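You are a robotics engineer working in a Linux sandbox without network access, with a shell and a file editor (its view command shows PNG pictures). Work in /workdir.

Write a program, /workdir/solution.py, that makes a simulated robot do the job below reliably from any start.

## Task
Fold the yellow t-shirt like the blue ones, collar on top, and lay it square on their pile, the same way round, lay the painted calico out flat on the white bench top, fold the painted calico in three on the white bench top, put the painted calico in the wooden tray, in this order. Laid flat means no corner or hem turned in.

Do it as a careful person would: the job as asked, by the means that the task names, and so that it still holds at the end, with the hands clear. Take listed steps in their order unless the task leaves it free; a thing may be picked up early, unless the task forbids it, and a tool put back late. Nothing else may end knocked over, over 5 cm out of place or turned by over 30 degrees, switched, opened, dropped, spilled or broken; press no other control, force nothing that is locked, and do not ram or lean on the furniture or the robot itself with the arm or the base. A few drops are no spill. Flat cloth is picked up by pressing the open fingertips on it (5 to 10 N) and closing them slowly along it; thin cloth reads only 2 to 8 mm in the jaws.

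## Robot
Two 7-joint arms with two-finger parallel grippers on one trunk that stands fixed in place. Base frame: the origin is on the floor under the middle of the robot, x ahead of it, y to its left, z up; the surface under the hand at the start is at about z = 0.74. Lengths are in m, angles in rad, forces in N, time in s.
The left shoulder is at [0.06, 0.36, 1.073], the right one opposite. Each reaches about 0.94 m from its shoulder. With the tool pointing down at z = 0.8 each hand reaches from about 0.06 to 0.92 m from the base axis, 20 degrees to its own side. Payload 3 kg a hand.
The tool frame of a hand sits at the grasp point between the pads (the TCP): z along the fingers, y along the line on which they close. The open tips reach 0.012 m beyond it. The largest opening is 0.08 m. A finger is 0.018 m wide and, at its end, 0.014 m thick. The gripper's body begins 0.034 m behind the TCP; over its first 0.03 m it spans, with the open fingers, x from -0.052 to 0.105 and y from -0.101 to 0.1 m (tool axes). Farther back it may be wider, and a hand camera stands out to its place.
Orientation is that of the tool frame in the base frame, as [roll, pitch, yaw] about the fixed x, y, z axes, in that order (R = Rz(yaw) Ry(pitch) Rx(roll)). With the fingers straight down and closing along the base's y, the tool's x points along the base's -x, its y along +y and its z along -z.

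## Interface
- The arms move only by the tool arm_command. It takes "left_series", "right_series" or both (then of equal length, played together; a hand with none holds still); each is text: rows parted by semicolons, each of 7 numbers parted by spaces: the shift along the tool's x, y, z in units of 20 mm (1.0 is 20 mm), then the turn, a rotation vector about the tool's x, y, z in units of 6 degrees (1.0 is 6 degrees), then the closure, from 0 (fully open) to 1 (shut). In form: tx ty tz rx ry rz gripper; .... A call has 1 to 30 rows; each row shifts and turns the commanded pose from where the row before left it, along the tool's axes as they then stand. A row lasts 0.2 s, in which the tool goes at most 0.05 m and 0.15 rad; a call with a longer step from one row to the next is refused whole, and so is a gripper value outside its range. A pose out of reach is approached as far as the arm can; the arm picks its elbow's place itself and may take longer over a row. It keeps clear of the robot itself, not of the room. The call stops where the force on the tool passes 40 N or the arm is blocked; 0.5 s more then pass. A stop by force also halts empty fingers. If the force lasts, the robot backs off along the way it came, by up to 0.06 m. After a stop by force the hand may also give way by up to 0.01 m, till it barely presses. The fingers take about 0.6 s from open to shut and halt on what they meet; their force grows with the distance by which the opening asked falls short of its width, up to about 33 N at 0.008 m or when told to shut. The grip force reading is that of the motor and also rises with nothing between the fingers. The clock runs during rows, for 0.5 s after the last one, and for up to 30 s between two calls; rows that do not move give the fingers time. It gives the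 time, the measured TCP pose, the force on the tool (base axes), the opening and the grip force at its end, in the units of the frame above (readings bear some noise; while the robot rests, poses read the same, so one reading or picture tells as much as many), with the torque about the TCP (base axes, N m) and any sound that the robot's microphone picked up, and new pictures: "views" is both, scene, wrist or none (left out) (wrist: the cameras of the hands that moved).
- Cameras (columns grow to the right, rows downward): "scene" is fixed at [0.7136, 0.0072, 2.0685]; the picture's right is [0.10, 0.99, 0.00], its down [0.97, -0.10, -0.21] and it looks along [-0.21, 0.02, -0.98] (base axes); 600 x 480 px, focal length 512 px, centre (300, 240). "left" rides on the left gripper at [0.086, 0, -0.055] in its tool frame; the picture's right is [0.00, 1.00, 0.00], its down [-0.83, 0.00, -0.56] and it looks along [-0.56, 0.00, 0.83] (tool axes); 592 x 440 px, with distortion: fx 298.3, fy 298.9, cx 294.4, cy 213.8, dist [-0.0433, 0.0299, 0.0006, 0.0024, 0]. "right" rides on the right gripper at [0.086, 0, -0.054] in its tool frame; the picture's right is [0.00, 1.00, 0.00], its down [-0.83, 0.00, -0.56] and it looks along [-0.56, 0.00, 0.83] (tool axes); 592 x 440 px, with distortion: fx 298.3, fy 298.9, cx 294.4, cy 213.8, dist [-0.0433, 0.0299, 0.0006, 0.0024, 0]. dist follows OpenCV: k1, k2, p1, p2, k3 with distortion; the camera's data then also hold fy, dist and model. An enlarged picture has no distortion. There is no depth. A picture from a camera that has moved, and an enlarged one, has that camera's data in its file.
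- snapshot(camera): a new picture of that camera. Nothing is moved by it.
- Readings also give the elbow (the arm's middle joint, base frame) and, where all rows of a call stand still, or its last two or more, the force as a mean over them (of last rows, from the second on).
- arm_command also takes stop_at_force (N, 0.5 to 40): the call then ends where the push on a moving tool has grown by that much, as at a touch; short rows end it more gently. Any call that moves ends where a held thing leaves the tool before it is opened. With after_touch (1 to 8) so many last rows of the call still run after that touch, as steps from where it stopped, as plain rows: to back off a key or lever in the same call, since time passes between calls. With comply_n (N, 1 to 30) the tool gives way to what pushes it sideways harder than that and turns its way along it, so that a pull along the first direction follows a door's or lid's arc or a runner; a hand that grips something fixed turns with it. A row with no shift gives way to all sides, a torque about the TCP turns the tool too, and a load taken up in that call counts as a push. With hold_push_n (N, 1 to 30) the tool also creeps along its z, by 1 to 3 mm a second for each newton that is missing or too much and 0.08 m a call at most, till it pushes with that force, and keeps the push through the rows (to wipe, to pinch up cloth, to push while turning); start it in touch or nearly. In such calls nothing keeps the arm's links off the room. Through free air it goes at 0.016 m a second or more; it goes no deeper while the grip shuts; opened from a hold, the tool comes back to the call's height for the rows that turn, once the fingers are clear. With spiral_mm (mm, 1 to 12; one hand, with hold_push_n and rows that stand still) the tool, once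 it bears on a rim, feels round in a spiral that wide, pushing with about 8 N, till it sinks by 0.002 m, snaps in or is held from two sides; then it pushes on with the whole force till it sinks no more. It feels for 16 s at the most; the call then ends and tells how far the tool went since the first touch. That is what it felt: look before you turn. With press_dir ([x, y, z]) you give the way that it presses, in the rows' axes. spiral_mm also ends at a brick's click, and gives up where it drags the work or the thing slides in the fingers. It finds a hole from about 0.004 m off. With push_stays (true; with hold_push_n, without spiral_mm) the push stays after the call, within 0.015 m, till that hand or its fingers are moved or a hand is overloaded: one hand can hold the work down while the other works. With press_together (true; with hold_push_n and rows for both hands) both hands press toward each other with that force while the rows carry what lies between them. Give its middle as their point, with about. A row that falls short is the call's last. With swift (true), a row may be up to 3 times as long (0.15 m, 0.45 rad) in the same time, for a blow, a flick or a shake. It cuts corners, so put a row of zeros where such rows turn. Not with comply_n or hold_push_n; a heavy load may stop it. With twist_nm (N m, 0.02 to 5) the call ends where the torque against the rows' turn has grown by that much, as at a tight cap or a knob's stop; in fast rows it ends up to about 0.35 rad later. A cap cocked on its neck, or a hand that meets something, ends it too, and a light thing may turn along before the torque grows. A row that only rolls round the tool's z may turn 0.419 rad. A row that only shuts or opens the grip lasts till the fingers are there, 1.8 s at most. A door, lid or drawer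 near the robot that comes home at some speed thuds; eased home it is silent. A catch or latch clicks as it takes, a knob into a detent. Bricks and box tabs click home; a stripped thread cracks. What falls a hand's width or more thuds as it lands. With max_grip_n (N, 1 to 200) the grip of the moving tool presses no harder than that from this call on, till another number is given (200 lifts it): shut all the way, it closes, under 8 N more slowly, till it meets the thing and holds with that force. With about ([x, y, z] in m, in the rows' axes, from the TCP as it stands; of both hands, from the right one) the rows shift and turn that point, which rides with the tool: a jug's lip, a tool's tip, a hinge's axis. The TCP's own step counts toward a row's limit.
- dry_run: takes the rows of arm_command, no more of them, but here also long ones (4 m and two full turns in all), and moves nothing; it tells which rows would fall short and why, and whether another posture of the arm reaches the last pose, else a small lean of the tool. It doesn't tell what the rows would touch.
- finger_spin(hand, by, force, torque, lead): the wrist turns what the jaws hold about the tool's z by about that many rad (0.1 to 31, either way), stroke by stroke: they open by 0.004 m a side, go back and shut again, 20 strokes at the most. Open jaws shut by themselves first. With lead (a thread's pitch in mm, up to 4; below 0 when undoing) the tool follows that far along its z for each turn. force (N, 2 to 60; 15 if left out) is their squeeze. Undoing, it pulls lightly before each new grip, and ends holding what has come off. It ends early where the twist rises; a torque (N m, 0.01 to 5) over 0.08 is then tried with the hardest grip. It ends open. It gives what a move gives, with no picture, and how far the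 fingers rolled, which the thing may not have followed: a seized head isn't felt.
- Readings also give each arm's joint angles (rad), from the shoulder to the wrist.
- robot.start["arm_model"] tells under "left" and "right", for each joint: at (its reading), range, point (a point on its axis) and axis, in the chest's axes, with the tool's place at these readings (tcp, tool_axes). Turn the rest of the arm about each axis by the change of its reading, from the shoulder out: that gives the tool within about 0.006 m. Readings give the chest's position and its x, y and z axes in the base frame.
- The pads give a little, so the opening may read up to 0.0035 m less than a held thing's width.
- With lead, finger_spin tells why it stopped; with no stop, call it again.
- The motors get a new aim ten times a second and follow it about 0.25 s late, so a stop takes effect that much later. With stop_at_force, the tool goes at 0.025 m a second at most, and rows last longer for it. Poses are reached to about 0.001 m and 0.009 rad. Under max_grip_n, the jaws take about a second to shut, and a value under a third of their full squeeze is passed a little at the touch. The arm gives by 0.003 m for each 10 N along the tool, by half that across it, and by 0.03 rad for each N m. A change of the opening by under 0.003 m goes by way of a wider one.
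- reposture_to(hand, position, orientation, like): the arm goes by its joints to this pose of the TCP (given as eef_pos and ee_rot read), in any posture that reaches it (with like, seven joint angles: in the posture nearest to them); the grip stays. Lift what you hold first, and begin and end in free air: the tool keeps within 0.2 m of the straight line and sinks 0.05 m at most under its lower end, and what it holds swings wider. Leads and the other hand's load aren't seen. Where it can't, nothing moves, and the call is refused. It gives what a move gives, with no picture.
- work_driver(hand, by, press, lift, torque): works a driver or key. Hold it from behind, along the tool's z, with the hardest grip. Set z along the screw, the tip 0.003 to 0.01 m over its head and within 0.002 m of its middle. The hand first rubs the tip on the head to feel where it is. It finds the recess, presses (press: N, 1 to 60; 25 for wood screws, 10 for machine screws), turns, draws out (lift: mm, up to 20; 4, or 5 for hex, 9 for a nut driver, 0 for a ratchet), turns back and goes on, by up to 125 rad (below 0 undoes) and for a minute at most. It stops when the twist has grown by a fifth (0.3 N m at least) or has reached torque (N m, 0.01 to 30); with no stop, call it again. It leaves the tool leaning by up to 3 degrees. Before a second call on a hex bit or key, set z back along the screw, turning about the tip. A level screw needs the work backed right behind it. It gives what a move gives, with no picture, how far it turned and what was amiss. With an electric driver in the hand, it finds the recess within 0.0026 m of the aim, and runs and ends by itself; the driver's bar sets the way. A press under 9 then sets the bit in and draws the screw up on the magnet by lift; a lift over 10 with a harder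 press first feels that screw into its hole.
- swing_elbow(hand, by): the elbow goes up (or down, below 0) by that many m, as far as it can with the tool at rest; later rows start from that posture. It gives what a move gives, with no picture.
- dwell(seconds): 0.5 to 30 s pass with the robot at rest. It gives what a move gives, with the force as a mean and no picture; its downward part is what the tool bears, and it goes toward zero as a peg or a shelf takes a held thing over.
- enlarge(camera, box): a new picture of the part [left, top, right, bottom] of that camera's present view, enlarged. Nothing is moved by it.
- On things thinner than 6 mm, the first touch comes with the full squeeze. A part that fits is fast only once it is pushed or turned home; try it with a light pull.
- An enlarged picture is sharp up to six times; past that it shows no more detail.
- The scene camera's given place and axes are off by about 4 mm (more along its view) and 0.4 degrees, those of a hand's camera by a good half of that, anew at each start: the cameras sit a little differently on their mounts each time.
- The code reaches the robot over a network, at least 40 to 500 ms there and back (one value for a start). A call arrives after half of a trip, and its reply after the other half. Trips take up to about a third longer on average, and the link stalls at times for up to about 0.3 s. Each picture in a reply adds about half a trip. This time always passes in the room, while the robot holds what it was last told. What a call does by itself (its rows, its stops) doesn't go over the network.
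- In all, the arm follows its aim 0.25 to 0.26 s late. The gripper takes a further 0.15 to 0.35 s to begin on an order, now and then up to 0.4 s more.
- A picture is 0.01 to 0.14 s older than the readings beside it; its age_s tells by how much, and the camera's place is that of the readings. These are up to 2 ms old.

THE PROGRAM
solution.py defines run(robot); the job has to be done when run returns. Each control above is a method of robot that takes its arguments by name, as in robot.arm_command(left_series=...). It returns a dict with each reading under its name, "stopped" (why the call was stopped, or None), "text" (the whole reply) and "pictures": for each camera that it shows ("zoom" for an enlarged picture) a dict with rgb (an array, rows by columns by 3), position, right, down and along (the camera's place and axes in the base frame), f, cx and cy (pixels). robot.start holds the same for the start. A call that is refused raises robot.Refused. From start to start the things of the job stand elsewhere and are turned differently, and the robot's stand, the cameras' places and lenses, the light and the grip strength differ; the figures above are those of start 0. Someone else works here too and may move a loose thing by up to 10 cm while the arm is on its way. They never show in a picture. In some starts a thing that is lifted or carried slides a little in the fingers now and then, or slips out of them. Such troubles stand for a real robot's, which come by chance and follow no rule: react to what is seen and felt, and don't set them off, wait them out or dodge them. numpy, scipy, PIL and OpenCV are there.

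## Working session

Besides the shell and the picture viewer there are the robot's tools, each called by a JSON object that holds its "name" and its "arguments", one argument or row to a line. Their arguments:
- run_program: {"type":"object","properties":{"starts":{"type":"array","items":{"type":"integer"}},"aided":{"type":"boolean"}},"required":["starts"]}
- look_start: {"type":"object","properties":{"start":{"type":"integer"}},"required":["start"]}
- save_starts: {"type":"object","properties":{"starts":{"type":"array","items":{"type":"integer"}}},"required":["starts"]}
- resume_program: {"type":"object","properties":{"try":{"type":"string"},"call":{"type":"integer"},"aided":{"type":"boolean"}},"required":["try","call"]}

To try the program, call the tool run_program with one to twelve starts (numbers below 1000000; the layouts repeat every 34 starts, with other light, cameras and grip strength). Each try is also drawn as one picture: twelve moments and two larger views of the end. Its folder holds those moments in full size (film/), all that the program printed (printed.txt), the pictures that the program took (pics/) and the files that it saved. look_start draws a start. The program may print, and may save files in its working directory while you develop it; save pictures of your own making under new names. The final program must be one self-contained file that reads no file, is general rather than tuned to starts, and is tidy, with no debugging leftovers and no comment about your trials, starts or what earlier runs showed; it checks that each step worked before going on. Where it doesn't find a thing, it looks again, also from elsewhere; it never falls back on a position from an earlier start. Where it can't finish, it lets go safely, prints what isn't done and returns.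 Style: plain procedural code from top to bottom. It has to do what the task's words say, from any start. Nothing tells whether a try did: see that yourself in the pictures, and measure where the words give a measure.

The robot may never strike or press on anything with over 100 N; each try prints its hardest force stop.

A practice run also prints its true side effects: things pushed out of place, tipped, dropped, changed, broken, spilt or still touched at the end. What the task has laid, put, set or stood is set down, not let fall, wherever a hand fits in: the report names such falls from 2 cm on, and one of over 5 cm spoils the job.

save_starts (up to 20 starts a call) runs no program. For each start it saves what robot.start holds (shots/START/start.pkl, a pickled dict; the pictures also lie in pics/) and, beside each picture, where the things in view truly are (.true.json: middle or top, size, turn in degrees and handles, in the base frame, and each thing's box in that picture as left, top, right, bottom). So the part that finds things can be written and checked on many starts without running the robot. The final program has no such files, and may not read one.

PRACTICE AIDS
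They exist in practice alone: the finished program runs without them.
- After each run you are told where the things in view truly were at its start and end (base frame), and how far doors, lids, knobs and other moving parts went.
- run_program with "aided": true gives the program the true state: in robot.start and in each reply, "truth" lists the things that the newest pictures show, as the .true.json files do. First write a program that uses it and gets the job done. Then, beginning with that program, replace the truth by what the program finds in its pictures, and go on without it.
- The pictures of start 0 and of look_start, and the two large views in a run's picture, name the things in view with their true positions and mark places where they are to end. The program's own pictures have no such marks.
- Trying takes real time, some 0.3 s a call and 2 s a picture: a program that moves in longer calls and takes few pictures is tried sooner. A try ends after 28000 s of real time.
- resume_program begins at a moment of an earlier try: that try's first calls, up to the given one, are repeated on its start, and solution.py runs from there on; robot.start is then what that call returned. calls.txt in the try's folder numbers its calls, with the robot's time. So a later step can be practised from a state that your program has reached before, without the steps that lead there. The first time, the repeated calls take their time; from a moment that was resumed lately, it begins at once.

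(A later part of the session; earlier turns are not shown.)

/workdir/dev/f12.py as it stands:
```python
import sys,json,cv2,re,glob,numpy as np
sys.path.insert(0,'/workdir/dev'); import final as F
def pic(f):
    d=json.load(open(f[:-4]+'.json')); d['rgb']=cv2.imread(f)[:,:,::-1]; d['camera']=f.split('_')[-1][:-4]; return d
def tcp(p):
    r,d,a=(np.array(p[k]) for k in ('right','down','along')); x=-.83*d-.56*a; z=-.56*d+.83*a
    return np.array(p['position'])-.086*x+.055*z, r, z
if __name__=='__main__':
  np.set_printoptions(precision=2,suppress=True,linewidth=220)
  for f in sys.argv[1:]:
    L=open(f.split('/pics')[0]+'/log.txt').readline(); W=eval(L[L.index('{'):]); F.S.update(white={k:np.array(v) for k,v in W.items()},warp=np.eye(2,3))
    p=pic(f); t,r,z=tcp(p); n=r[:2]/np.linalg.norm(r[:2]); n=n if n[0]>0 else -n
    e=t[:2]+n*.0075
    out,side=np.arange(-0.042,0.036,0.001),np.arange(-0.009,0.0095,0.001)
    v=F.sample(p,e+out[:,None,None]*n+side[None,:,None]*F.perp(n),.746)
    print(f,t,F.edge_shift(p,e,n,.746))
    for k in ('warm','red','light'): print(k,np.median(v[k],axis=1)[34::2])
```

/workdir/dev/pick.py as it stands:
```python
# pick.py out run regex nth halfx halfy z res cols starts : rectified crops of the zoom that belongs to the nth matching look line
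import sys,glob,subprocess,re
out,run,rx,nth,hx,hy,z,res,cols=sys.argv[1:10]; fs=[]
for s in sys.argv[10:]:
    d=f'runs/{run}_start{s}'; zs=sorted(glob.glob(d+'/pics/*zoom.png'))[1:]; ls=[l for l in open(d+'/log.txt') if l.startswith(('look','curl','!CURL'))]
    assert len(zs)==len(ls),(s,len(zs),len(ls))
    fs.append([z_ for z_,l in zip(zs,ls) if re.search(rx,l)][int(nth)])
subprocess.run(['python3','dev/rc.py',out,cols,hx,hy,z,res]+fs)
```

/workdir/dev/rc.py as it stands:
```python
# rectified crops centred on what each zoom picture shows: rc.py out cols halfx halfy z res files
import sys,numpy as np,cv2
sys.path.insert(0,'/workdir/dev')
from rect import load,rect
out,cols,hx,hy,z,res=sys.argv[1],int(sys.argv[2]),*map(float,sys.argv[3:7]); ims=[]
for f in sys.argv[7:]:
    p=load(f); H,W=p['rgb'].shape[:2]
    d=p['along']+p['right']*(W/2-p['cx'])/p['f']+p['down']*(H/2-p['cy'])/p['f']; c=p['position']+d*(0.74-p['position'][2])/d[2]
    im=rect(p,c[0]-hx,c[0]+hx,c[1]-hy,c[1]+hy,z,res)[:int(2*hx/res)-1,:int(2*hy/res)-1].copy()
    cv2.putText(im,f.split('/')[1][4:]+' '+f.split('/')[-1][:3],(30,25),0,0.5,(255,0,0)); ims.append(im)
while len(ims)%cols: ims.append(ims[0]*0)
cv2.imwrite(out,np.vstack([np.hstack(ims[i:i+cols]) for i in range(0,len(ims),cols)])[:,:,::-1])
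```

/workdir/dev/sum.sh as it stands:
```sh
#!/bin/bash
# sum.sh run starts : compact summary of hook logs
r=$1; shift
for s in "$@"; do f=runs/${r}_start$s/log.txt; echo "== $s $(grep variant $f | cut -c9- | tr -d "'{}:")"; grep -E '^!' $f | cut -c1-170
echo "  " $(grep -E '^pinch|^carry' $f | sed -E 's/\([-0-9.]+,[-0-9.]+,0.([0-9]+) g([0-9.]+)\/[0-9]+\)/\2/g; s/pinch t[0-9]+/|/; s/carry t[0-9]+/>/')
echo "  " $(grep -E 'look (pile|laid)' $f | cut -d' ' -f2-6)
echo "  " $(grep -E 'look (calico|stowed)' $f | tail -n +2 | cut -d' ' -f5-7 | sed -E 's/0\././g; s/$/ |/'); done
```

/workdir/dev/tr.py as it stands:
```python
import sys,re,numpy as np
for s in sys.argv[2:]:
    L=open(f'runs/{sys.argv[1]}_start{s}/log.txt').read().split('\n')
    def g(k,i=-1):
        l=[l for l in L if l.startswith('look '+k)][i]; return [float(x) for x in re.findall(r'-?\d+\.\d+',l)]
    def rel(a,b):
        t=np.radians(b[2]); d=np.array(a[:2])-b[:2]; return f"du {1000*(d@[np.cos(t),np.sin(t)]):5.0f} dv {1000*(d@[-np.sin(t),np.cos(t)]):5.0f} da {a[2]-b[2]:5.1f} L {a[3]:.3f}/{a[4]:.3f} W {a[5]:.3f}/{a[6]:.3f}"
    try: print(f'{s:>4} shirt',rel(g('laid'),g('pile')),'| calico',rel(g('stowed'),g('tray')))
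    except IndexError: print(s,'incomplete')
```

```bash
cd /workdir; A="2057 2063 2069 2071 2056 2040 2041 2044 2045 2046 2047 2048"; bash dev/sum.sh 032 $A; cut -c1-200 runs/032_start2040/log.txt; cut -c1-200 runs/032_start2040/q.txt | tail -42
```

```text
== 2057 
   | l2.7 r3.4 > l2.7 r3.4 | l4.0 r3.6 > l3.5 r3.4 | l3.3 r3.2 > l3.3 r3.2 | l7.0 r9.0 > l6.8 r8.0 | l8.8 r2.6 > l2.7 r2.6 | l2.5 r2.6 > l2.5 r2.6 | l10.3 > l8.6
   pile (0.454,-0.292) a-0.8 L0.215/0.218 W0.178/0.180 laid_packet (0.463,-0.294) a-0.0 L0.214/0.216 W0.180/0.186
   L.418/.433 W.267/.281 A.1130 | L.417/.430 W.265/.280 A.1124 | L.417/.431 W.267/.281 A.1129 | L.276/.286 W.272/.278 A.0751 | L.142/.146 W.276/.280 A.0394 | L.142/.146 W.276/.280 A.0394 | L.257/.260 W.134/.146 A.0346 |
== 2063 
   | l2.7 r3.1 > l2.6 r3.1 | l3.6 r3.2 > l3.6 r3.2 | l8.7 r3.7 > l3.3 r3.7 | l8.1 r8.0 > l7.6 r7.7 | l2.8 r2.2 > l2.8 r2.2 | l2.7 r2.4 > l2.7 r2.4 | l8.5 > l7.1
   pile (0.354,-0.302) a4.6 L0.210/0.212 W0.178/0.180 laid_packet (0.357,-0.310) a1.6 L0.219/0.224 W0.183/0.187
   L.421/.437 W.268/.282 A.1142 | L.420/.434 W.268/.282 A.1138 | L.418/.433 W.267/.282 A.1137 | L.280/.291 W.267/.278 A.0757 | L.141/.148 W.274/.276 A.0386 | L.141/.148 W.274/.276 A.0386 | L.259/.265 W.138/.146 A.0355 |
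== 2069 
   | l2.9 r2.6 > l2.8 r2.6 | l3.5 r3.3 > l3.5 r3.3 | l3.0 r3.7 > l3.0 r3.9 | l7.4 r7.3 > l6.9 r7.3 | l2.8 r2.4 > l2.8 r2.4 | l2.5 r2.7 > l2.5 r2.7 | l7.4 > l6.4
   pile (0.449,-0.216) a2.1 L0.216/0.219 W0.181/0.183 laid_packet (0.458,-0.220) a2.7 L0.217/0.220 W0.181/0.188
   L.418/.434 W.267/.281 A.1132 | L.418/.433 W.266/.281 A.1129 | L.417/.432 W.267/.282 A.1129 | L.276/.289 W.267/.275 A.0742 | L.140/.150 W.273/.276 A.0385 | L.140/.150 W.273/.276 A.0385 | L.262/.271 W.134/.148 A.0358 |
== 2071 
   | l3.7 r3.6 > l3.5 r3.3 | l2.7 r3.5 > l2.7 r3.5 | l3.5 r3.1 > l3.5 r3.1 | l8.5 r6.9 > l7.9 r6.9 | l2.3 r2.5 > l2.3 r2.5 | l2.4 r2.7 > l2.4 r2.7 | l11.0 > l8.3
   pile (0.451,-0.354) a0.6 L0.210/0.212 W0.178/0.179 laid_packet (0.463,-0.361) a-1.8 L0.219/0.223 W0.185/0.192
   L.292/.297 W.264/.277 A.0762 | L.290/.297 W.265/.285 A.0771 | L.388/.415 W.265/.277 A.1022 | L.398/.417 W.265/.275 A.1050 | L.409/.425 W.263/.273 A.1078 | L.413/.425 W.262/.276 A.1093 | L.284/.292 W.267/.275 A.0760 | L.148/.150 W.273/.275 A.0398 | L.148/.150 W.273/.275 A.0398 | L.260/.266 W.144/.156 A.0363 |
== 2056 
   | l2.4 r2.3 > l2.3 r2.2 | l3.0 r4.7 > l2.3 r3.2 | l3.3 r3.8 > l3.3 r3.8 | l7.4 r7.5 > l7.4 r7.2 | l5.5 r2.1 > l2.4 r2.1 | l2.1 r2.4 > l2.1 r2.4 | l7.6 > l7.0
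   pile (0.451,-0.179) a1.9 L0.205/0.206 W0.178/0.180 laid_packet (0.458,-0.174) a6.5 L0.216/0.221 W0.179/0.189
   L.415/.430 W.265/.279 A.1046 | L.415/.430 W.265/.279 A.1115 | L.413/.427 W.265/.279 A.1112 | L.277/.287 W.270/.277 A.0751 | L.275/.285 W.271/.276 A.0747 | L.139/.148 W.276/.279 A.0386 | L.139/.148 W.276/.279 A.0386 | L.260/.269 W.139/.147 A.0357 |
== 2040 
!REACH left  (row 14: the arm is stretched; short by 0.008 m and 0.0 rad)
!SEND None t208 l(0.706,-0.164,1.0240 g7.0/28) r(0.715,-0.305,1.0235 g6.8/31)
!CARRY t214 l(0.578,0.114,0.7659 g7.0/29) r(0.585,-0.015,0.7678 g7.1/33)
!REACH left  (row 13: the arm is stretched; short by 0.012 m and 0.017 rad)
!SEND None t251 l(0.715,-0.150,1.0239 g4.4/35) r(0.718,-0.296,1.0228 g8.5/21)
!CARRY t257 l(0.622,0.119,0.7682 g4.5/36) r(0.613,-0.014,0.7665 g8.5/21)
!PINCH t294 l(0.671,0.102,0.8183 g29.7/0) r(0.655,-0.034,0.8144 g29.3/0)
!REACH left  (row 12: the arm is stretched; short by 0.02 m and 0.017 rad)
!SEND None t324 l(0.719,-0.141,1.0222 g2.3/36) r(0.724,-0.291,1.0216 g6.9/13)
!CARRY t330 l(0.674,0.105,0.7629 g2.5/36) r(0.656,-0.028,0.7637 g6.8/13)
   | l2.6 r2.7 > l2.6 r2.7 | l3.0 r3.8 > l2.8 r3.7 | l4.1 r3.8 > l4.1 r4.0 | l7.1 r7.4 | l6.7 r8.8 | l2.0 r7.6
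   pile (0.354,-0.366) a-3.2 L0.217/0.220 W0.177/0.180
  
== 2041 
   | l2.8 r3.1 > l2.4 r2.8 | l7.3 r4.4 > l3.7 r4.4 | l3.3 r3.1 > l3.3 r3.0 | l7.1 r8.6 > l7.0 r7.7 | l7.0 r2.6 > l2.5 r2.6 | l2.5 r2.5 > l2.0 r2.5 | l7.8 > l7.0
   pile (0.456,-0.254) a1.8 L0.209/0.211 W0.179/0.181 laid_packet (0.473,-0.254) a2.6 L0.225/0.230 W0.180/0.186
   L.270/.280 W.218/.266 A.0608 | L.367/.381 W.248/.279 A.0886 | L.374/.404 W.261/.294 A.0954 | L.411/.422 W.260/.278 A.1087 | L.413/.422 W.260/.279 A.1089 | L.411/.420 W.261/.280 A.1087 | L.277/.286 W.269/.276 A.0744 | L.147/.152 W.277/.281 A.0401 | L.146/.152 W.278/.281 A.0401 | L.264/.269 W.147/.152 A.0376 |
== 2044 
   | l2.3 r2.8 > l2.3 r2.8 | l3.3 r2.9 > l2.7 r2.9 | l3.0 r3.4 > l2.9 r3.4 | l8.4 r7.1 > l8.0 r7.0 | l2.5 r2.6 > l2.4 r2.3 | l2.5 r2.4 > l2.5 r2.4 | l8.8 > l7.4
   pile (0.399,-0.269) a3.0 L0.209/0.211 W0.178/0.180 laid_packet (0.401,-0.265) a3.5 L0.215/0.220 W0.179/0.184
   L.415/.432 W.266/.281 A.1058 | L.416/.431 W.265/.280 A.1122 | L.414/.428 W.266/.281 A.1119 | L.277/.288 W.266/.274 A.0744 | L.139/.146 W.273/.275 A.0381 | L.138/.146 W.273/.275 A.0381 | L.261/.266 W.134/.143 A.0347 |
== 2045 
   | l2.2 r2.7 > l2.0 r2.6 | l3.2 r2.9 > l3.1 r2.7 | l3.9 r3.2 > l3.8 r2.9 | l7.5 r6.9 > l7.5 r6.3 | l2.4 r2.4 > l2.4 r2.4 | l2.3 r2.1 > l2.3 r2.1 | l7.0 > l6.1
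   pile (0.405,-0.323) a1.0 L0.213/0.216 W0.180/0.181 laid_packet (0.416,-0.331) a-1.5 L0.220/0.224 W0.184/0.193
   L.419/.437 W.267/.281 A.1134 | L.417/.431 W.266/.281 A.1126 | L.416/.431 W.266/.281 A.1128 | L.277/.289 W.266/.273 A.0742 | L.139/.147 W.273/.275 A.0381 | L.139/.147 W.273/.275 A.0381 | L.259/.268 W.135/.144 A.0348 |
== 2046 
   | l2.9 r3.8 > l2.9 r3.8 | l5.2 r2.3 > l2.5 r2.3 | l3.4 r3.3 > l3.3 r3.3 | l7.9 r8.0 > l7.7 r6.9 | l2.5 r2.1 > l2.5 r2.1 | l2.5 r2.5 > l2.5 r2.5 | l8.6 > l7.7
   pile (0.351,-0.276) a-2.7 L0.207/0.208 W0.179/0.181 laid_packet (0.360,-0.281) a-7.3 L0.225/0.227 W0.196/0.202
   L.368/.433 W.256/.281 A.0934 | L.418/.432 W.267/.280 A.1128 | L.414/.429 W.266/.280 A.1121 | L.276/.287 W.265/.272 A.0739 | L.138/.146 W.273/.276 A.0380 | L.138/.146 W.273/.276 A.0380 | L.260/.267 W.136/.143 A.0352 |
== 2047 
!SEND stopped in row 9 (left hand): the force on the tool passed its limit at 40 N (the readings t383 l(0.384,0.193,0.7539 g64.5/0)
   | l3.2 r2.7 > l2.9 r2.8 | l4.1 r2.5 > l3.8 r2.6 | l3.9 r3.3 > l3.8 r3.4 | l8.9 r7.3 > l8.3 r6.5 | l2.6 r2.4 > l2.6 r2.4 | l2.2 r2.2 > l2.2 r2.2 | l9.1 > l7.9
   pile (0.449,-0.161) a-1.7 L0.207/0.208 W0.180/0.181 laid_packet (0.455,-0.159) a-0.6 L0.221/0.231 W0.192/0.203
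   L.369/.414 W.277/.349 A.1006 | L.416/.432 W.266/.281 A.1125 | L.417/.432 W.266/.281 A.1125 | L.275/.288 W.268/.275 A.0745 | L.276/.289 W.269/.276 A.0748 | L.140/.148 W.275/.277 A.0387 | L.140/.148 W.275/.277 A.0387 | L.255/.259 W.147/.153 A.0360 |
== 2048 
!SEND stopped in row 3 (left hand): the force on the tool changed by as much as was asked; the c t23 l(0.675,0.387,0.7596 g38.1/0) r(0.381,0.304,0.7592 g38.0/0)
   | l3.7 r3.7 > l3.3 r3.7 | l6.2 r3.9 > l3.7 r3.9 | l3.2 r3.2 > l3.1 r3.2 | l7.3 r6.9 > l6.8 r6.4 | l6.3 r2.7 > l2.7 r2.7 | l2.4 r2.5 > l2.4 r2.5 | l8.0 > l6.7
   pile (0.460,-0.258) a2.6 L0.217/0.220 W0.181/0.183 laid_packet (0.471,-0.256) a2.7 L0.219/0.224 W0.181/0.191
   L.420/.435 W.268/.282 A.1138 | L.418/.432 W.267/.281 A.1130 | L.416/.431 W.267/.280 A.1124 | L.275/.283 W.267/.271 A.0735 | L.140/.145 W.272/.274 A.0384 | L.140/.144 W.272/.274 A.0384 | L.260/.265 W.138/.145 A.0351 |
REPOSTURE left l[0.02,-0.73,-0.41,2.2,-0.26,1.62,-0.3] r[-0.2,-0.66,-0.27,2.2,-0.16,1.58,-0.42] [-0.59, -0.63, -0.01, 2.21, -0.0, 1.57, -0.6] 1.9 None
warp [ 0.9983  0.005  -0.0056 -0.005   0.9983  0.001 ] {'left': [0.11, 0.17], 'right': [0.1, 0.16], 'scene': [0.1, 0.16]}
look pile (0.354,-0.366) a-3.2 L0.217/0.220 W0.177/0.180 A0.0376
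look tray (0.387,0.474) a-3.4 L0.347/0.348 W0.207/0.208 A0.0720
look shirt (0.464,0.021) a0.0 L0.427/0.441 W0.327/0.508 A0.1552
press t22 l(0.681,0.020,0.7547 g60.0/0) r(0.412,0.021,0.7549 g60.3/0)
look shirt (0.524,0.021) a0.0 L0.425/0.440 W0.325/0.501 A0.1534
edge r 5
edge l 4
pinch t45 l(0.621,0.259,0.7545 g2.6/15) r(0.332,0.180,0.7546 g2.7/7)
carry t49 l(0.622,0.004,0.7583 g2.6/15) r(0.332,0.086,0.7599 g2.7/8)
REPOSTURE right l[-0.67,-0.62,0.04,2.22,0.03,1.55,-0.64] r[0.01,-0.72,-0.4,2.2,-0.26,1.61,-0.31] [-0.59, -0.63, -0.01, 2.21, -0.0, 1.56, -0.6] 1.8 None
look shirt (0.524,0.005) a-0.6 L0.423/0.444 W0.263/0.344 A0.1178
press t70 l(0.682,0.049,0.7554 g59.7/0) r(0.403,0.089,0.7553 g59.6/0)
look shirt (0.524,0.060) a-1.9 L0.422/0.444 W0.264/0.346 A0.1182
edge r 3
edge l 3
pinch t90 l(0.627,-0.140,0.7546 g3.0/36) r(0.335,-0.062,0.7545 g3.8/33)
carry t94 l(0.626,0.142,0.7610 g2.8/36) r(0.336,0.066,0.7601 g3.7/33)
REPOSTURE left l[-0.11,-0.68,-0.33,2.19,-0.21,1.6,-0.37] r[-0.21,-0.67,-0.27,2.21,-0.17,1.58,-0.42] [-0.59, -0.63, -0.01, 2.21, -0.01, 1.57, -0.6] 1.6 None
look shirt (0.524,0.090) a-0.3 L0.425/0.438 W0.168/0.175 A0.0709
look calico (0.676,-0.439) a87.5 L0.416/0.431 W0.265/0.279 A0.1119
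look shirt (0.524,0.090) a-0.3 L0.425/0.438 W0.168/0.175 A0.0709
press t116 l(0.665,0.041,0.7578 g60.1/0) r(0.385,0.041,0.7569 g59.8/0)
REPOSTURE right l[-0.45,-0.64,-0.11,2.21,-0.06,1.57,-0.54] r[-0.06,-0.7,-0.36,2.21,-0.23,1.6,-0.35] [-0.59, -0.63, -0.01, 2.21, -0.0, 1.56, -0.6] 1.7 None
look shirt (0.525,0.041) a0.2 L0.427/0.438 W0.167/0.175 A0.0710
edge l 3
edge r 8
pinch t144 l(0.319,0.108,0.7559 g4.1/36) r(0.315,-0.026,0.7563 g3.8/12)
carry t148 l(0.713,0.111,0.7684 g4.1/36) r(0.708,-0.025,0.7695 g4.0/11)
look shirt (0.639,0.042) a0.4 L0.209/0.215 W0.170/0.173 A0.0354
press t175 r(0.480,0.041,0.7633 g79.7/0)
REPOSTURE right l[-0.57,-0.63,-0.02,2.2,-0.01,1.57,-0.58] r[-2.48,1.02,2.45,2.16,-0.6,1.83,0.08] [-0.6, -0.63, -0.0, 2.21, -0.0, 1.56, -0.6] 5.2 None
look packet (0.484,0.046) a2.1 L0.215/0.216 W0.174/0.176 A0.0370
edge l -4
edge r -3
pinch t199 l(0.577,0.116,0.7603 g7.1/29) r(0.583,-0.018,0.7615 g7.4/33)
follow [ 0.675 -0.337]
!REACH left  (row 14: the arm is stretched; short by 0.008 m and 0.0 rad)
!SEND None t208 l(0.706,-0.164,1.0240 g7.0/28) r(0.715,-0.305,1.0235 g6.8/31)
!CARRY t214 l(0.578,0.114,0.7659 g7.0/29) r(0.585,-0.015,0.7678 g7.1/33)
REPOSTURE left l[-1.19,-0.71,0.39,2.2,0.25,1.61,-0.87] r[-0.66,-0.64,0.04,2.22,0.02,1.56,-0.63] [-0.6, -0.63, -0.0, 2.21, -0.0, 1.57, -0.6] 1.8 None
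look packet (0.546,0.054) a-1.8 L0.191/0.195 W0.181/0.190 A0.0337
edge l -9
edge r -16
pinch t242 l(0.623,0.120,0.7640 g6.7/11) r(0.614,-0.015,0.7603 g8.8/22)
follow [ 0.675 -0.337]
!REACH left  (row 13: the arm is stretched; short by 0.012 m and 0.017 rad)
!SEND None t251 l(0.715,-0.150,1.0239 g4.4/35) r(0.718,-0.296,1.0228 g8.5/21)
!CARRY t257 l(0.622,0.119,0.7682 g4.5/36) r(0.613,-0.014,0.7665 g8.5/21)
REPOSTURE left l[-1.2,-0.71,0.4,2.2,0.25,1.6,-0.88] r[-0.72,-0.63,0.08,2.2,0.05,1.57,-0.65] [-0.59, -0.63, -0.01, 2.21, -0.0, 1.57, -0.6] 1.8 None
look packet (0.575,0.043) a-5.5 L0.193/0.201 W0.206/0.214 A0.0370
edge l -16
edge r -16
!PINCH t294 l(0.671,0.102,0.8183 g29.7/0) r(0.655,-0.034,0.8144 g29.3/0)
look packet (0.581,0.042) a-1.7 L0.203/0.215 W0.204/0.218 A0.0397
edge l -31
edge r -14
pinch t316 l(0.675,0.105,0.7596 g2.0/36) r(0.655,-0.028,0.7582 g7.6/15)
follow [ 0.675 -0.337]
!REACH left  (row 12: the arm is stretched; short by 0.02 m and 0.017 rad)
!SEND None t324 l(0.719,-0.141,1.0222 g2.3/36) r(0.724,-0.291,1.0216 g6.9/13)
!CARRY t330 l(0.674,0.105,0.7629 g2.5/36) r(0.656,-0.028,0.7637 g6.8/13)
REPOSTURE left l[-2.49,1.02,2.45,2.15,-0.6,1.83,0.07] r[-0.85,-0.64,0.17,2.19,0.1,1.58,-0.71] [-0.6, -0.63, -0.0, 2.21, -0.0, 1.57, -0.6] 5.3 None
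look packet (0.590,0.058) a11.2 L0.195/0.202 W0.240/0.253 A0.0424
end t344  2615
t114 l(0.663,0.090,0.7629 g60.2/0) r(0.384,0.092,0.7629 g59.8/0) l[0.11,0.84,0.34,1.72,-0.41,0.66,0.67] r[0.71,0.6,0.21,2.15,-0.29,0.42,1.15]
t116 l(0.665,0.041,0.7578 g60.1/0) r(0.385,0.041,0.7569 g59.8/0) l[0.2,0.9,0.33,1.6,-0.4,0.7,0.73] r[0.65,0.55,0.19,2.29,-0.3,0.33,1.1]
t122  l[-0.45,-0.64,-0.11,2.21,-0.06,1.57,-0.54] r[-0.06,-0.7,-0.36,2.21,-0.23,1.6,-0.35]
t129 l(0.322,0.107,0.8067 g38.3/0) r(0.320,-0.028,0.8101 g37.8/0) l[0.39,0.14,0.32,2.81,-0.25,0.2,-0.61] r[0.33,0.26,0.5,2.63,-0.42,0.3,-0.36]
t132 l(0.318,0.109,0.7610 g38.3/0) r(0.314,-0.027,0.7601 g37.8/0) l[0.56,0.32,0.09,2.78,-0.46,0.05,-0.45] r[0.5,0.42,0.29,2.58,-0.63,0.2,-0.18]
t144 l(0.319,0.108,0.7559 g4.1/36) r(0.315,-0.026,0.7563 g3.8/12) l[0.6,0.34,0.05,2.77,-0.48,0.02,-0.44] r[0.51,0.43,0.28,2.57,-0.64,0.19,-0.18]
t148 l(0.713,0.111,0.7684 g4.1/36) r(0.708,-0.025,0.7695 g4.0/11) l[0.13,0.89,0.25,1.59,-0.21,0.65,-1.11] r[0.16,0.97,0.37,1.48,-0.39,0.65,-0.92]
t151 l(0.742,0.110,0.8286 g29.9/0) r(0.738,-0.023,0.8292 g29.7/0) l[0.12,0.85,0.27,1.48,-0.19,0.8,-1.14] r[0.16,0.95,0.4,1.35,-0.35,0.8,-0.96]
t156  l[-0.57,-0.63,-0.02,2.21,-0.01,1.57,-0.59] r[-0.75,-0.63,0.1,2.2,0.06,1.57,-0.67]
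t162 r(0.639,0.041,0.8087 g79.8/0) l[-0.57,-0.63,-0.02,2.2,-0.01,1.57,-0.58] r[0.22,0.89,0.48,1.52,-0.5,0.85,1.66]
t164 r(0.639,0.042,0.7673 g79.8/0) l[-0.57,-0.63,-0.02,2.2,-0.01,1.57,-0.58] r[0.23,0.98,0.46,1.48,-0.54,0.81,1.68]
t175 r(0.480,0.041,0.7633 g79.7/0) l[-0.57,-0.63,-0.02,2.2,-0.01,1.57,-0.58] r[-0.09,0.92,0.84,1.99,-1.05,0.75,-1.0]
t180  l[-0.57,-0.63,-0.02,2.2,-0.01,1.57,-0.58] r[-2.48,1.02,2.45,2.16,-0.6,1.83,0.08]
t191 l(0.580,0.116,0.8167 g44.6/0) r(0.588,-0.017,0.8177 g45.3/0) l[0.02,0.57,0.42,2.02,-0.26,0.73,-0.95] r[0.15,0.71,0.45,1.78,-0.29,0.84,-0.87]
t194 l(0.578,0.117,0.7699 g44.6/0) r(0.584,-0.019,0.7703 g45.3/0) l[0.04,0.67,0.38,2.0,-0.29,0.65,-0.94] r[0.18,0.79,0.41,1.78,-0.33,0.76,-0.86]
t199 l(0.577,0.116,0.7603 g7.1/29) r(0.583,-0.018,0.7615 g7.4/33) l[0.05,0.69,0.37,2.0,-0.3,0.64,-0.93] r[0.19,0.81,0.4,1.78,-0.34,0.75,-0.85]
t204 l(0.432,0.111,1.0271 g6.7/29) r(0.435,-0.024,1.0263 g6.8/31) l[-1.49,0.46,2.13,2.44,-0.46,1.02,-0.59] r[0.12,-0.1,0.6,2.29,0.07,0.94,-0.92]
t208 l(0.706,-0.164,1.0240 g7.0/28) r(0.715,-0.305,1.0235 g6.8/31) l[0.46,1.23,0.76,0.39,-0.47,1.41,-0.86] r[-0.16,0.39,0.28,1.68,-0.12,1.09,-1.42]
t214 l(0.578,0.114,0.7659 g7.0/29) r(0.585,-0.015,0.7678 g7.1/33) l[-0.28,0.82,0.71,1.96,-0.68,0.76,-0.7] r[0.2,0.8,0.4,1.76,-0.32,0.77,-0.86]
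t219 l(0.609,0.117,0.8229 g30.1/0) r(0.615,-0.015,0.8250 g30.1/0) l[-0.31,0.76,0.77,1.89,-0.59,0.88,-0.78] r[0.18,0.75,0.42,1.67,-0.28,0.91,-0.9]
t223  l[-1.19,-0.71,0.39,2.2,0.25,1.61,-0.87] r[-0.66,-0.64,0.04,2.22,0.02,1.56,-0.63]
t231 l(0.637,0.118,0.8164 g45.1/0) r(0.632,-0.018,0.8190 g44.7/0) l[0.02,0.7,0.41,1.79,-0.29,0.85,-1.04] r[0.12,0.82,0.49,1.61,-0.35,0.94,-0.82]
t234 l(0.624,0.120,0.7698 g45.1/0) r(0.615,-0.016,0.7673 g44.7/0) l[0.03,0.76,0.38,1.83,-0.32,0.75,-1.02] r[0.14,0.88,0.46,1.65,-0.39,0.83,-0.79]
t242 l(0.623,0.120,0.7640 g6.7/11) r(0.614,-0.015,0.7603 g8.8/22) l[0.03,0.78,0.38,1.82,-0.32,0.75,-1.03] r[0.14,0.9,0.46,1.64,-0.39,0.82,-0.79]
t247 l(0.474,0.124,1.0292 g4.4/36) r(0.467,-0.007,1.0257 g8.5/21) l[-1.43,0.39,2.0,2.35,-0.42,1.01,-0.76] r[0.04,0.03,0.68,2.16,-0.03,0.96,-0.81]
t251 l(0.715,-0.150,1.0239 g4.4/35) r(0.718,-0.296,1.0228 g8.5/21) l[0.38,1.19,0.8,0.52,-0.51,1.38,-0.86] r[-0.22,0.4,0.38,1.67,-0.16,1.09,-1.36]
t257 l(0.622,0.119,0.7682 g4.5/36) r(0.613,-0.014,0.7665 g8.5/21) l[-0.26,0.9,0.7,1.8,-0.68,0.85,-0.82] r[0.16,0.87,0.43,1.65,-0.35,0.82,-0.82]
t266 l(0.652,0.117,0.8279 g29.5/0) r(0.642,-0.016,0.8247 g30.3/0) l[-0.26,0.85,0.75,1.71,-0.6,0.99,-0.88] r[0.15,0.82,0.45,1.56,-0.31,0.95,-0.86]
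t271  l[-1.2,-0.71,0.4,2.2,0.25,1.6,-0.88] r[-0.72,-0.63,0.08,2.2,0.05,1.57,-0.65]
t278 l(0.668,0.103,0.8159 g44.8/0) r(0.657,-0.034,0.8157 g45.6/0) l[0.05,0.79,0.4,1.62,-0.3,0.93,-1.11] r[0.08,0.87,0.5,1.53,-0.37,0.97,-0.79]
t281 l(0.655,0.103,0.7702 g44.8/0) r(0.639,-0.032,0.7693 g45.6/0) l[0.07,0.84,0.38,1.66,-0.33,0.84,-1.08] r[0.1,0.91,0.47,1.59,-0.4,0.86,-0.77]
t290 l(0.655,0.103,0.7615 g3.8/36) r(0.638,-0.031,0.7589 g7.1/17) l[0.07,0.86,0.37,1.66,-0.33,0.82,-1.08] r[0.11,0.93,0.46,1.58,-0.41,0.85,-0.76]
t294 l(0.671,0.102,0.8183 g29.7/0) r(0.655,-0.034,0.8144 g29.3/0) l[0.06,0.79,0.39,1.61,-0.3,0.94,-1.1] r[0.09,0.86,0.49,1.54,-0.37,0.96,-0.8]
t298  l[-0.68,-0.63,0.06,2.2,0.04,1.57,-0.64] r[-0.77,-0.65,0.12,2.21,0.07,1.58,-0.67]
t304 l(0.679,0.109,0.8168 g44.7/0) r(0.672,-0.029,0.8139 g44.9/0) l[-0.02,0.83,0.48,1.58,-0.37,0.97,-1.02] r[0.07,0.93,0.54,1.44,-0.42,1.02,-0.85]
t307 l(0.676,0.106,0.7673 g44.7/0) r(0.657,-0.029,0.7699 g44.9/0) l[0.01,0.92,0.44,1.56,-0.4,0.89,-1.0] r[0.09,0.98,0.5,1.47,-0.44,0.94,-0.82]
t316 l(0.675,0.105,0.7596 g2.0/36) r(0.655,-0.028,0.7582 g7.6/15) l[0.01,0.93,0.44,1.57,-0.4,0.87,-1.0] r[0.1,1.0,0.5,1.47,-0.45,0.92,-0.82]
t320 l(0.526,0.108,1.0280 g1.9/36) r(0.508,-0.025,1.0237 g6.9/12) l[-1.06,0.16,1.59,2.18,-0.2,0.98,-0.95] r[-0.1,0.12,0.76,2.09,-0.1,0.97,-0.82]
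t324 l(0.719,-0.141,1.0222 g2.3/36) r(0.724,-0.291,1.0216 g6.9/13) l[0.4,1.21,0.8,0.46,-0.52,1.4,-0.88] r[-0.35,0.46,0.54,1.64,-0.26,1.12,-1.3]
t330 l(0.674,0.105,0.7629 g2.5/36) r(0.656,-0.028,0.7637 g6.8/13) l[-0.24,1.07,0.77,1.54,-0.76,1.0,-0.82] r[0.09,0.99,0.5,1.48,-0.45,0.92,-0.83]
t333 l(0.704,0.104,0.8229 g30.6/0) r(0.686,-0.027,0.8223 g30.0/0) l[-0.22,1.03,0.8,1.43,-0.69,1.12,-0.89] r[0.1,0.96,0.52,1.36,-0.4,1.06,-0.87]
t338  l[-2.49,1.02,2.45,2.15,-0.6,1.83,0.07] r[-0.85,-0.64,0.17,2.19,0.1,1.58,-0.71]
```

View /workdir/runs/032_start2040/film.png

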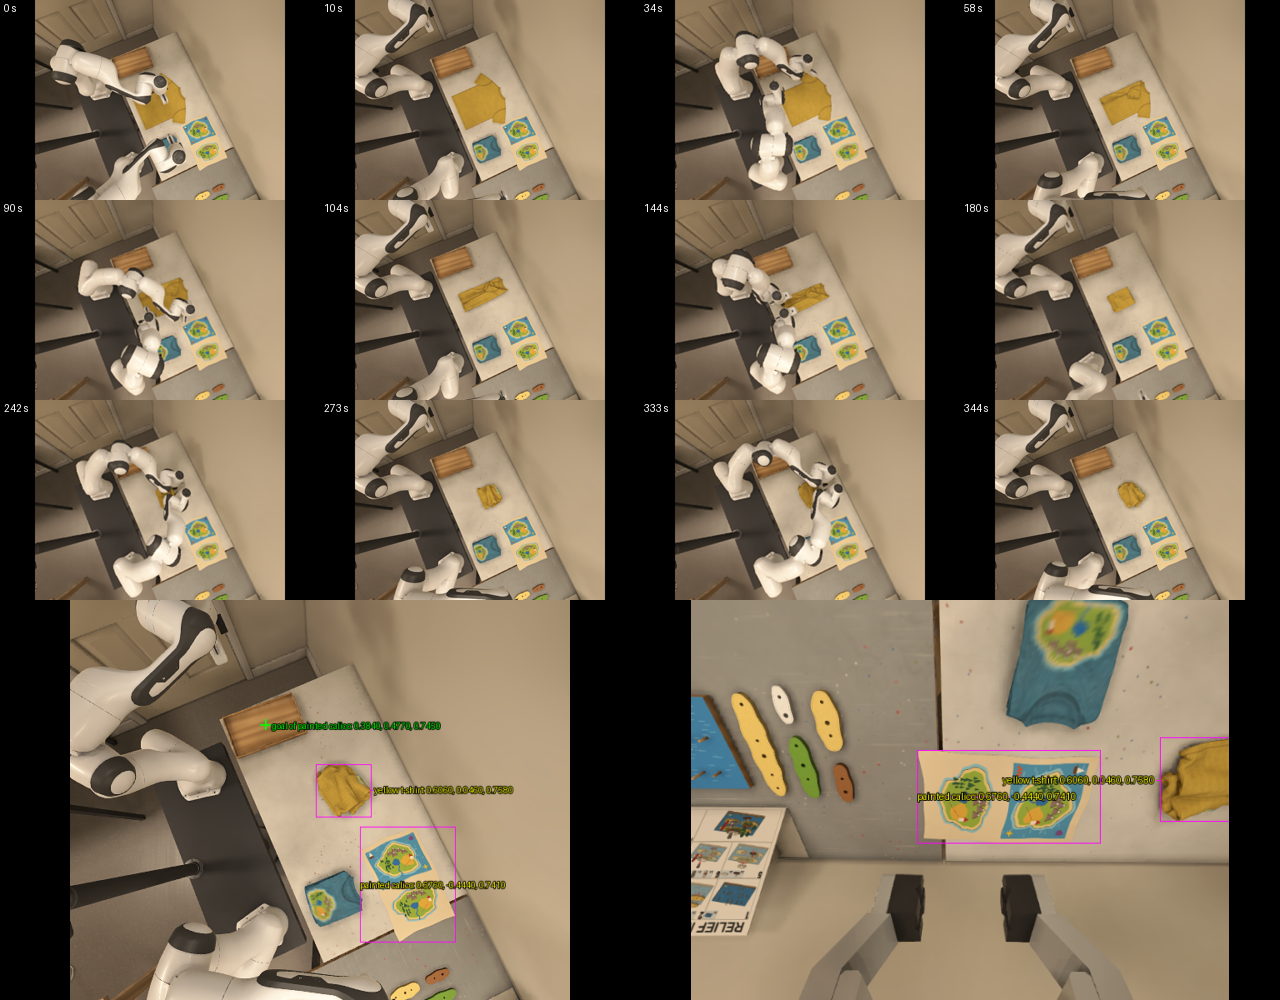

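```bash
cd /workdir && A="2057 2063 2069 2071 2056 2041 2044 2045 2046 2047 2048"; python3 dev/pick.py /tmp/p32.png 032 laid 0 0.17 0.14 0.79 0.0008 4 $A; python3 dev/pick.py /tmp/t32.png 032 'curl|CURL' -1 0.2 0.14 0.75 0.0009 4 $A; python3 dev/tr.py 032 $A; ls runs/032_start2040/pics | head -80 | tr '\n' ' '; cat dev/f13.py | head -40; cat runs/032_start2040/pics/000_scene.json 2>/dev/null | head -c 600
```

```text
2057 shirt du     9 dv    -2 da   0.8 L 0.214/0.216 W 0.180/0.186 | calico du    -1 dv     2 da  -5.9 L 0.257/0.260 W 0.134/0.146
2063 shirt du     2 dv    -8 da  -3.0 L 0.219/0.224 W 0.183/0.187 | calico du     2 dv     1 da  -2.7 L 0.259/0.265 W 0.138/0.146
2069 shirt du     9 dv    -4 da   0.6 L 0.217/0.220 W 0.181/0.188 | calico du    -0 dv     5 da  -1.7 L 0.262/0.271 W 0.134/0.148
2071 shirt du    12 dv    -7 da  -2.4 L 0.219/0.223 W 0.185/0.192 | calico du     6 dv     4 da   1.7 L 0.260/0.266 W 0.144/0.156
2056 shirt du     7 dv     5 da   4.6 L 0.216/0.221 W 0.179/0.189 | calico du     0 dv    -1 da   2.3 L 0.260/0.269 W 0.139/0.147
2041 shirt du    17 dv    -1 da   0.8 L 0.225/0.230 W 0.180/0.186 | calico du    12 dv     2 da   3.5 L 0.264/0.269 W 0.147/0.152
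2044 shirt du     2 dv     4 da   0.5 L 0.215/0.220 W 0.179/0.184 | calico du     5 dv    10 da   5.7 L 0.261/0.266 W 0.134/0.143
2045 shirt du    11 dv    -8 da  -2.5 L 0.220/0.224 W 0.184/0.193 | calico du     4 dv    10 da   1.4 L 0.259/0.268 W 0.135/0.144
2046 shirt du     9 dv    -5 da  -4.6 L 0.225/0.227 W 0.196/0.202 | calico du     4 dv    -1 da  -1.4 L 0.260/0.267 W 0.136/0.143
2047 shirt du     6 dv     2 da   1.1 L 0.221/0.231 W 0.192/0.203 | calico du     3 dv     7 da  -2.1 L 0.255/0.259 W 0.147/0.153
2048 shirt du    11 dv     1 da   0.1 L 0.219/0.224 W 0.181/0.191 | calico du     1 dv     6 da  -0.7 L 0.260/0.265 W 0.138/0.145
000_left.json 000_left.png 000_right.json 000_right.png 000_scene.json 000_scene.png 002_left.json 002_left.png 003_right.json 003_right.png 007_scene.json 007_scene.png 008_zoom.json 008_zoom.png 009_scene.json 009_scene.png 010_zoom.json 010_zoom.png 011_scene.json 011_scene.png 012_zoom.json 012_zoom.png 013_scene.json 013_scene.png 014_zoom.json 014_zoom.png 022_scene.json 022_scene.png 023_zoom.json 023_zoom.png 026_right.json 026_right.png 027_left.json 027_left.png 037_scene.json 037_scene.png 038_zoom.json 038_zoom.png 046_scene.json 046_scene.png 047_zoom.json 047_zoom.png 050_right.json 050_right.png 051_left.json 051_left.png 061_scene.json 061_scene.png 062_zoom.json 062_zoom.png 063_scene.json 063_scene.png 064_zoom.json 064_zoom.png 065_scene.json 065_scene.png 066_zoom.json 066_zoom.png 074_scene.json 074_scene.png 075_zoom.json 075_zoom.png 077_left.json 077_left.png 078_right.json 078_right.png 087_scene.json 087_scene.png 088_zoom.json 088_zoom.png 097_scene.json 097_scene.png 098_zoom.json 098_zoom.png 100_left.json 100_left.png 101_right.json 101_right.png 105_scene.json 105_scene.png import sys,glob,numpy as np
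sys.path.insert(0,'/workdir/dev'); import final as F
from f12 import pic,tcp
for d in sys.argv[1:]:
    L=open(d+'/log.txt').read().split('\n'); L0=[l for l in L if l.startswith('warp')][0]; W=eval(L0[L0.index('{'):]); F.S.update(white={k:np.array(v) for k,v in W.items()},warp=np.eye(2,3))
    fs=sorted(glob.glob(d+'/pics/*_left.png')+glob.glob(d+'/pics/*_right.png'))[4:]; es=[l.split()[2] for l in L if l.startswith('edge')]; o=[]
    for f,e0 in zip(fs,es):
        p=pic(f); t,r,z=tcp(p); n=r[:2]/np.linalg.norm(r[:2])
        v=[F.sample(p,(t[:2]+s*n*.04)[None,None]+np.zeros((5,5,2)),.745) for s in (1,-1)]
        c=[abs(x['warm'].mean())+abs(x['red'].mean()) for x in v]; n=n if c[0]<c[1] else -n
        shirt=max(x['warm'].mean() for x in v)>.55
        e=F.edge_shift(p,t[:2]+n*(.008 if shirt else .015),n,.744)
        o.append(f"{e0}>{None if e is None else round(e*1000)}")
    print(d[-7:],' '.join(o))
{"position": [0.398, -0.1085, 2.0739], "right": [0.9081, -0.4188, 0.0], "down": [-0.4154, -0.9006, -0.128], "along": [0.0536, 0.1162, -0.9918], "f": 353.7, "cx": 300.0, "cy": 240.0, "age_s": 0.022}
```

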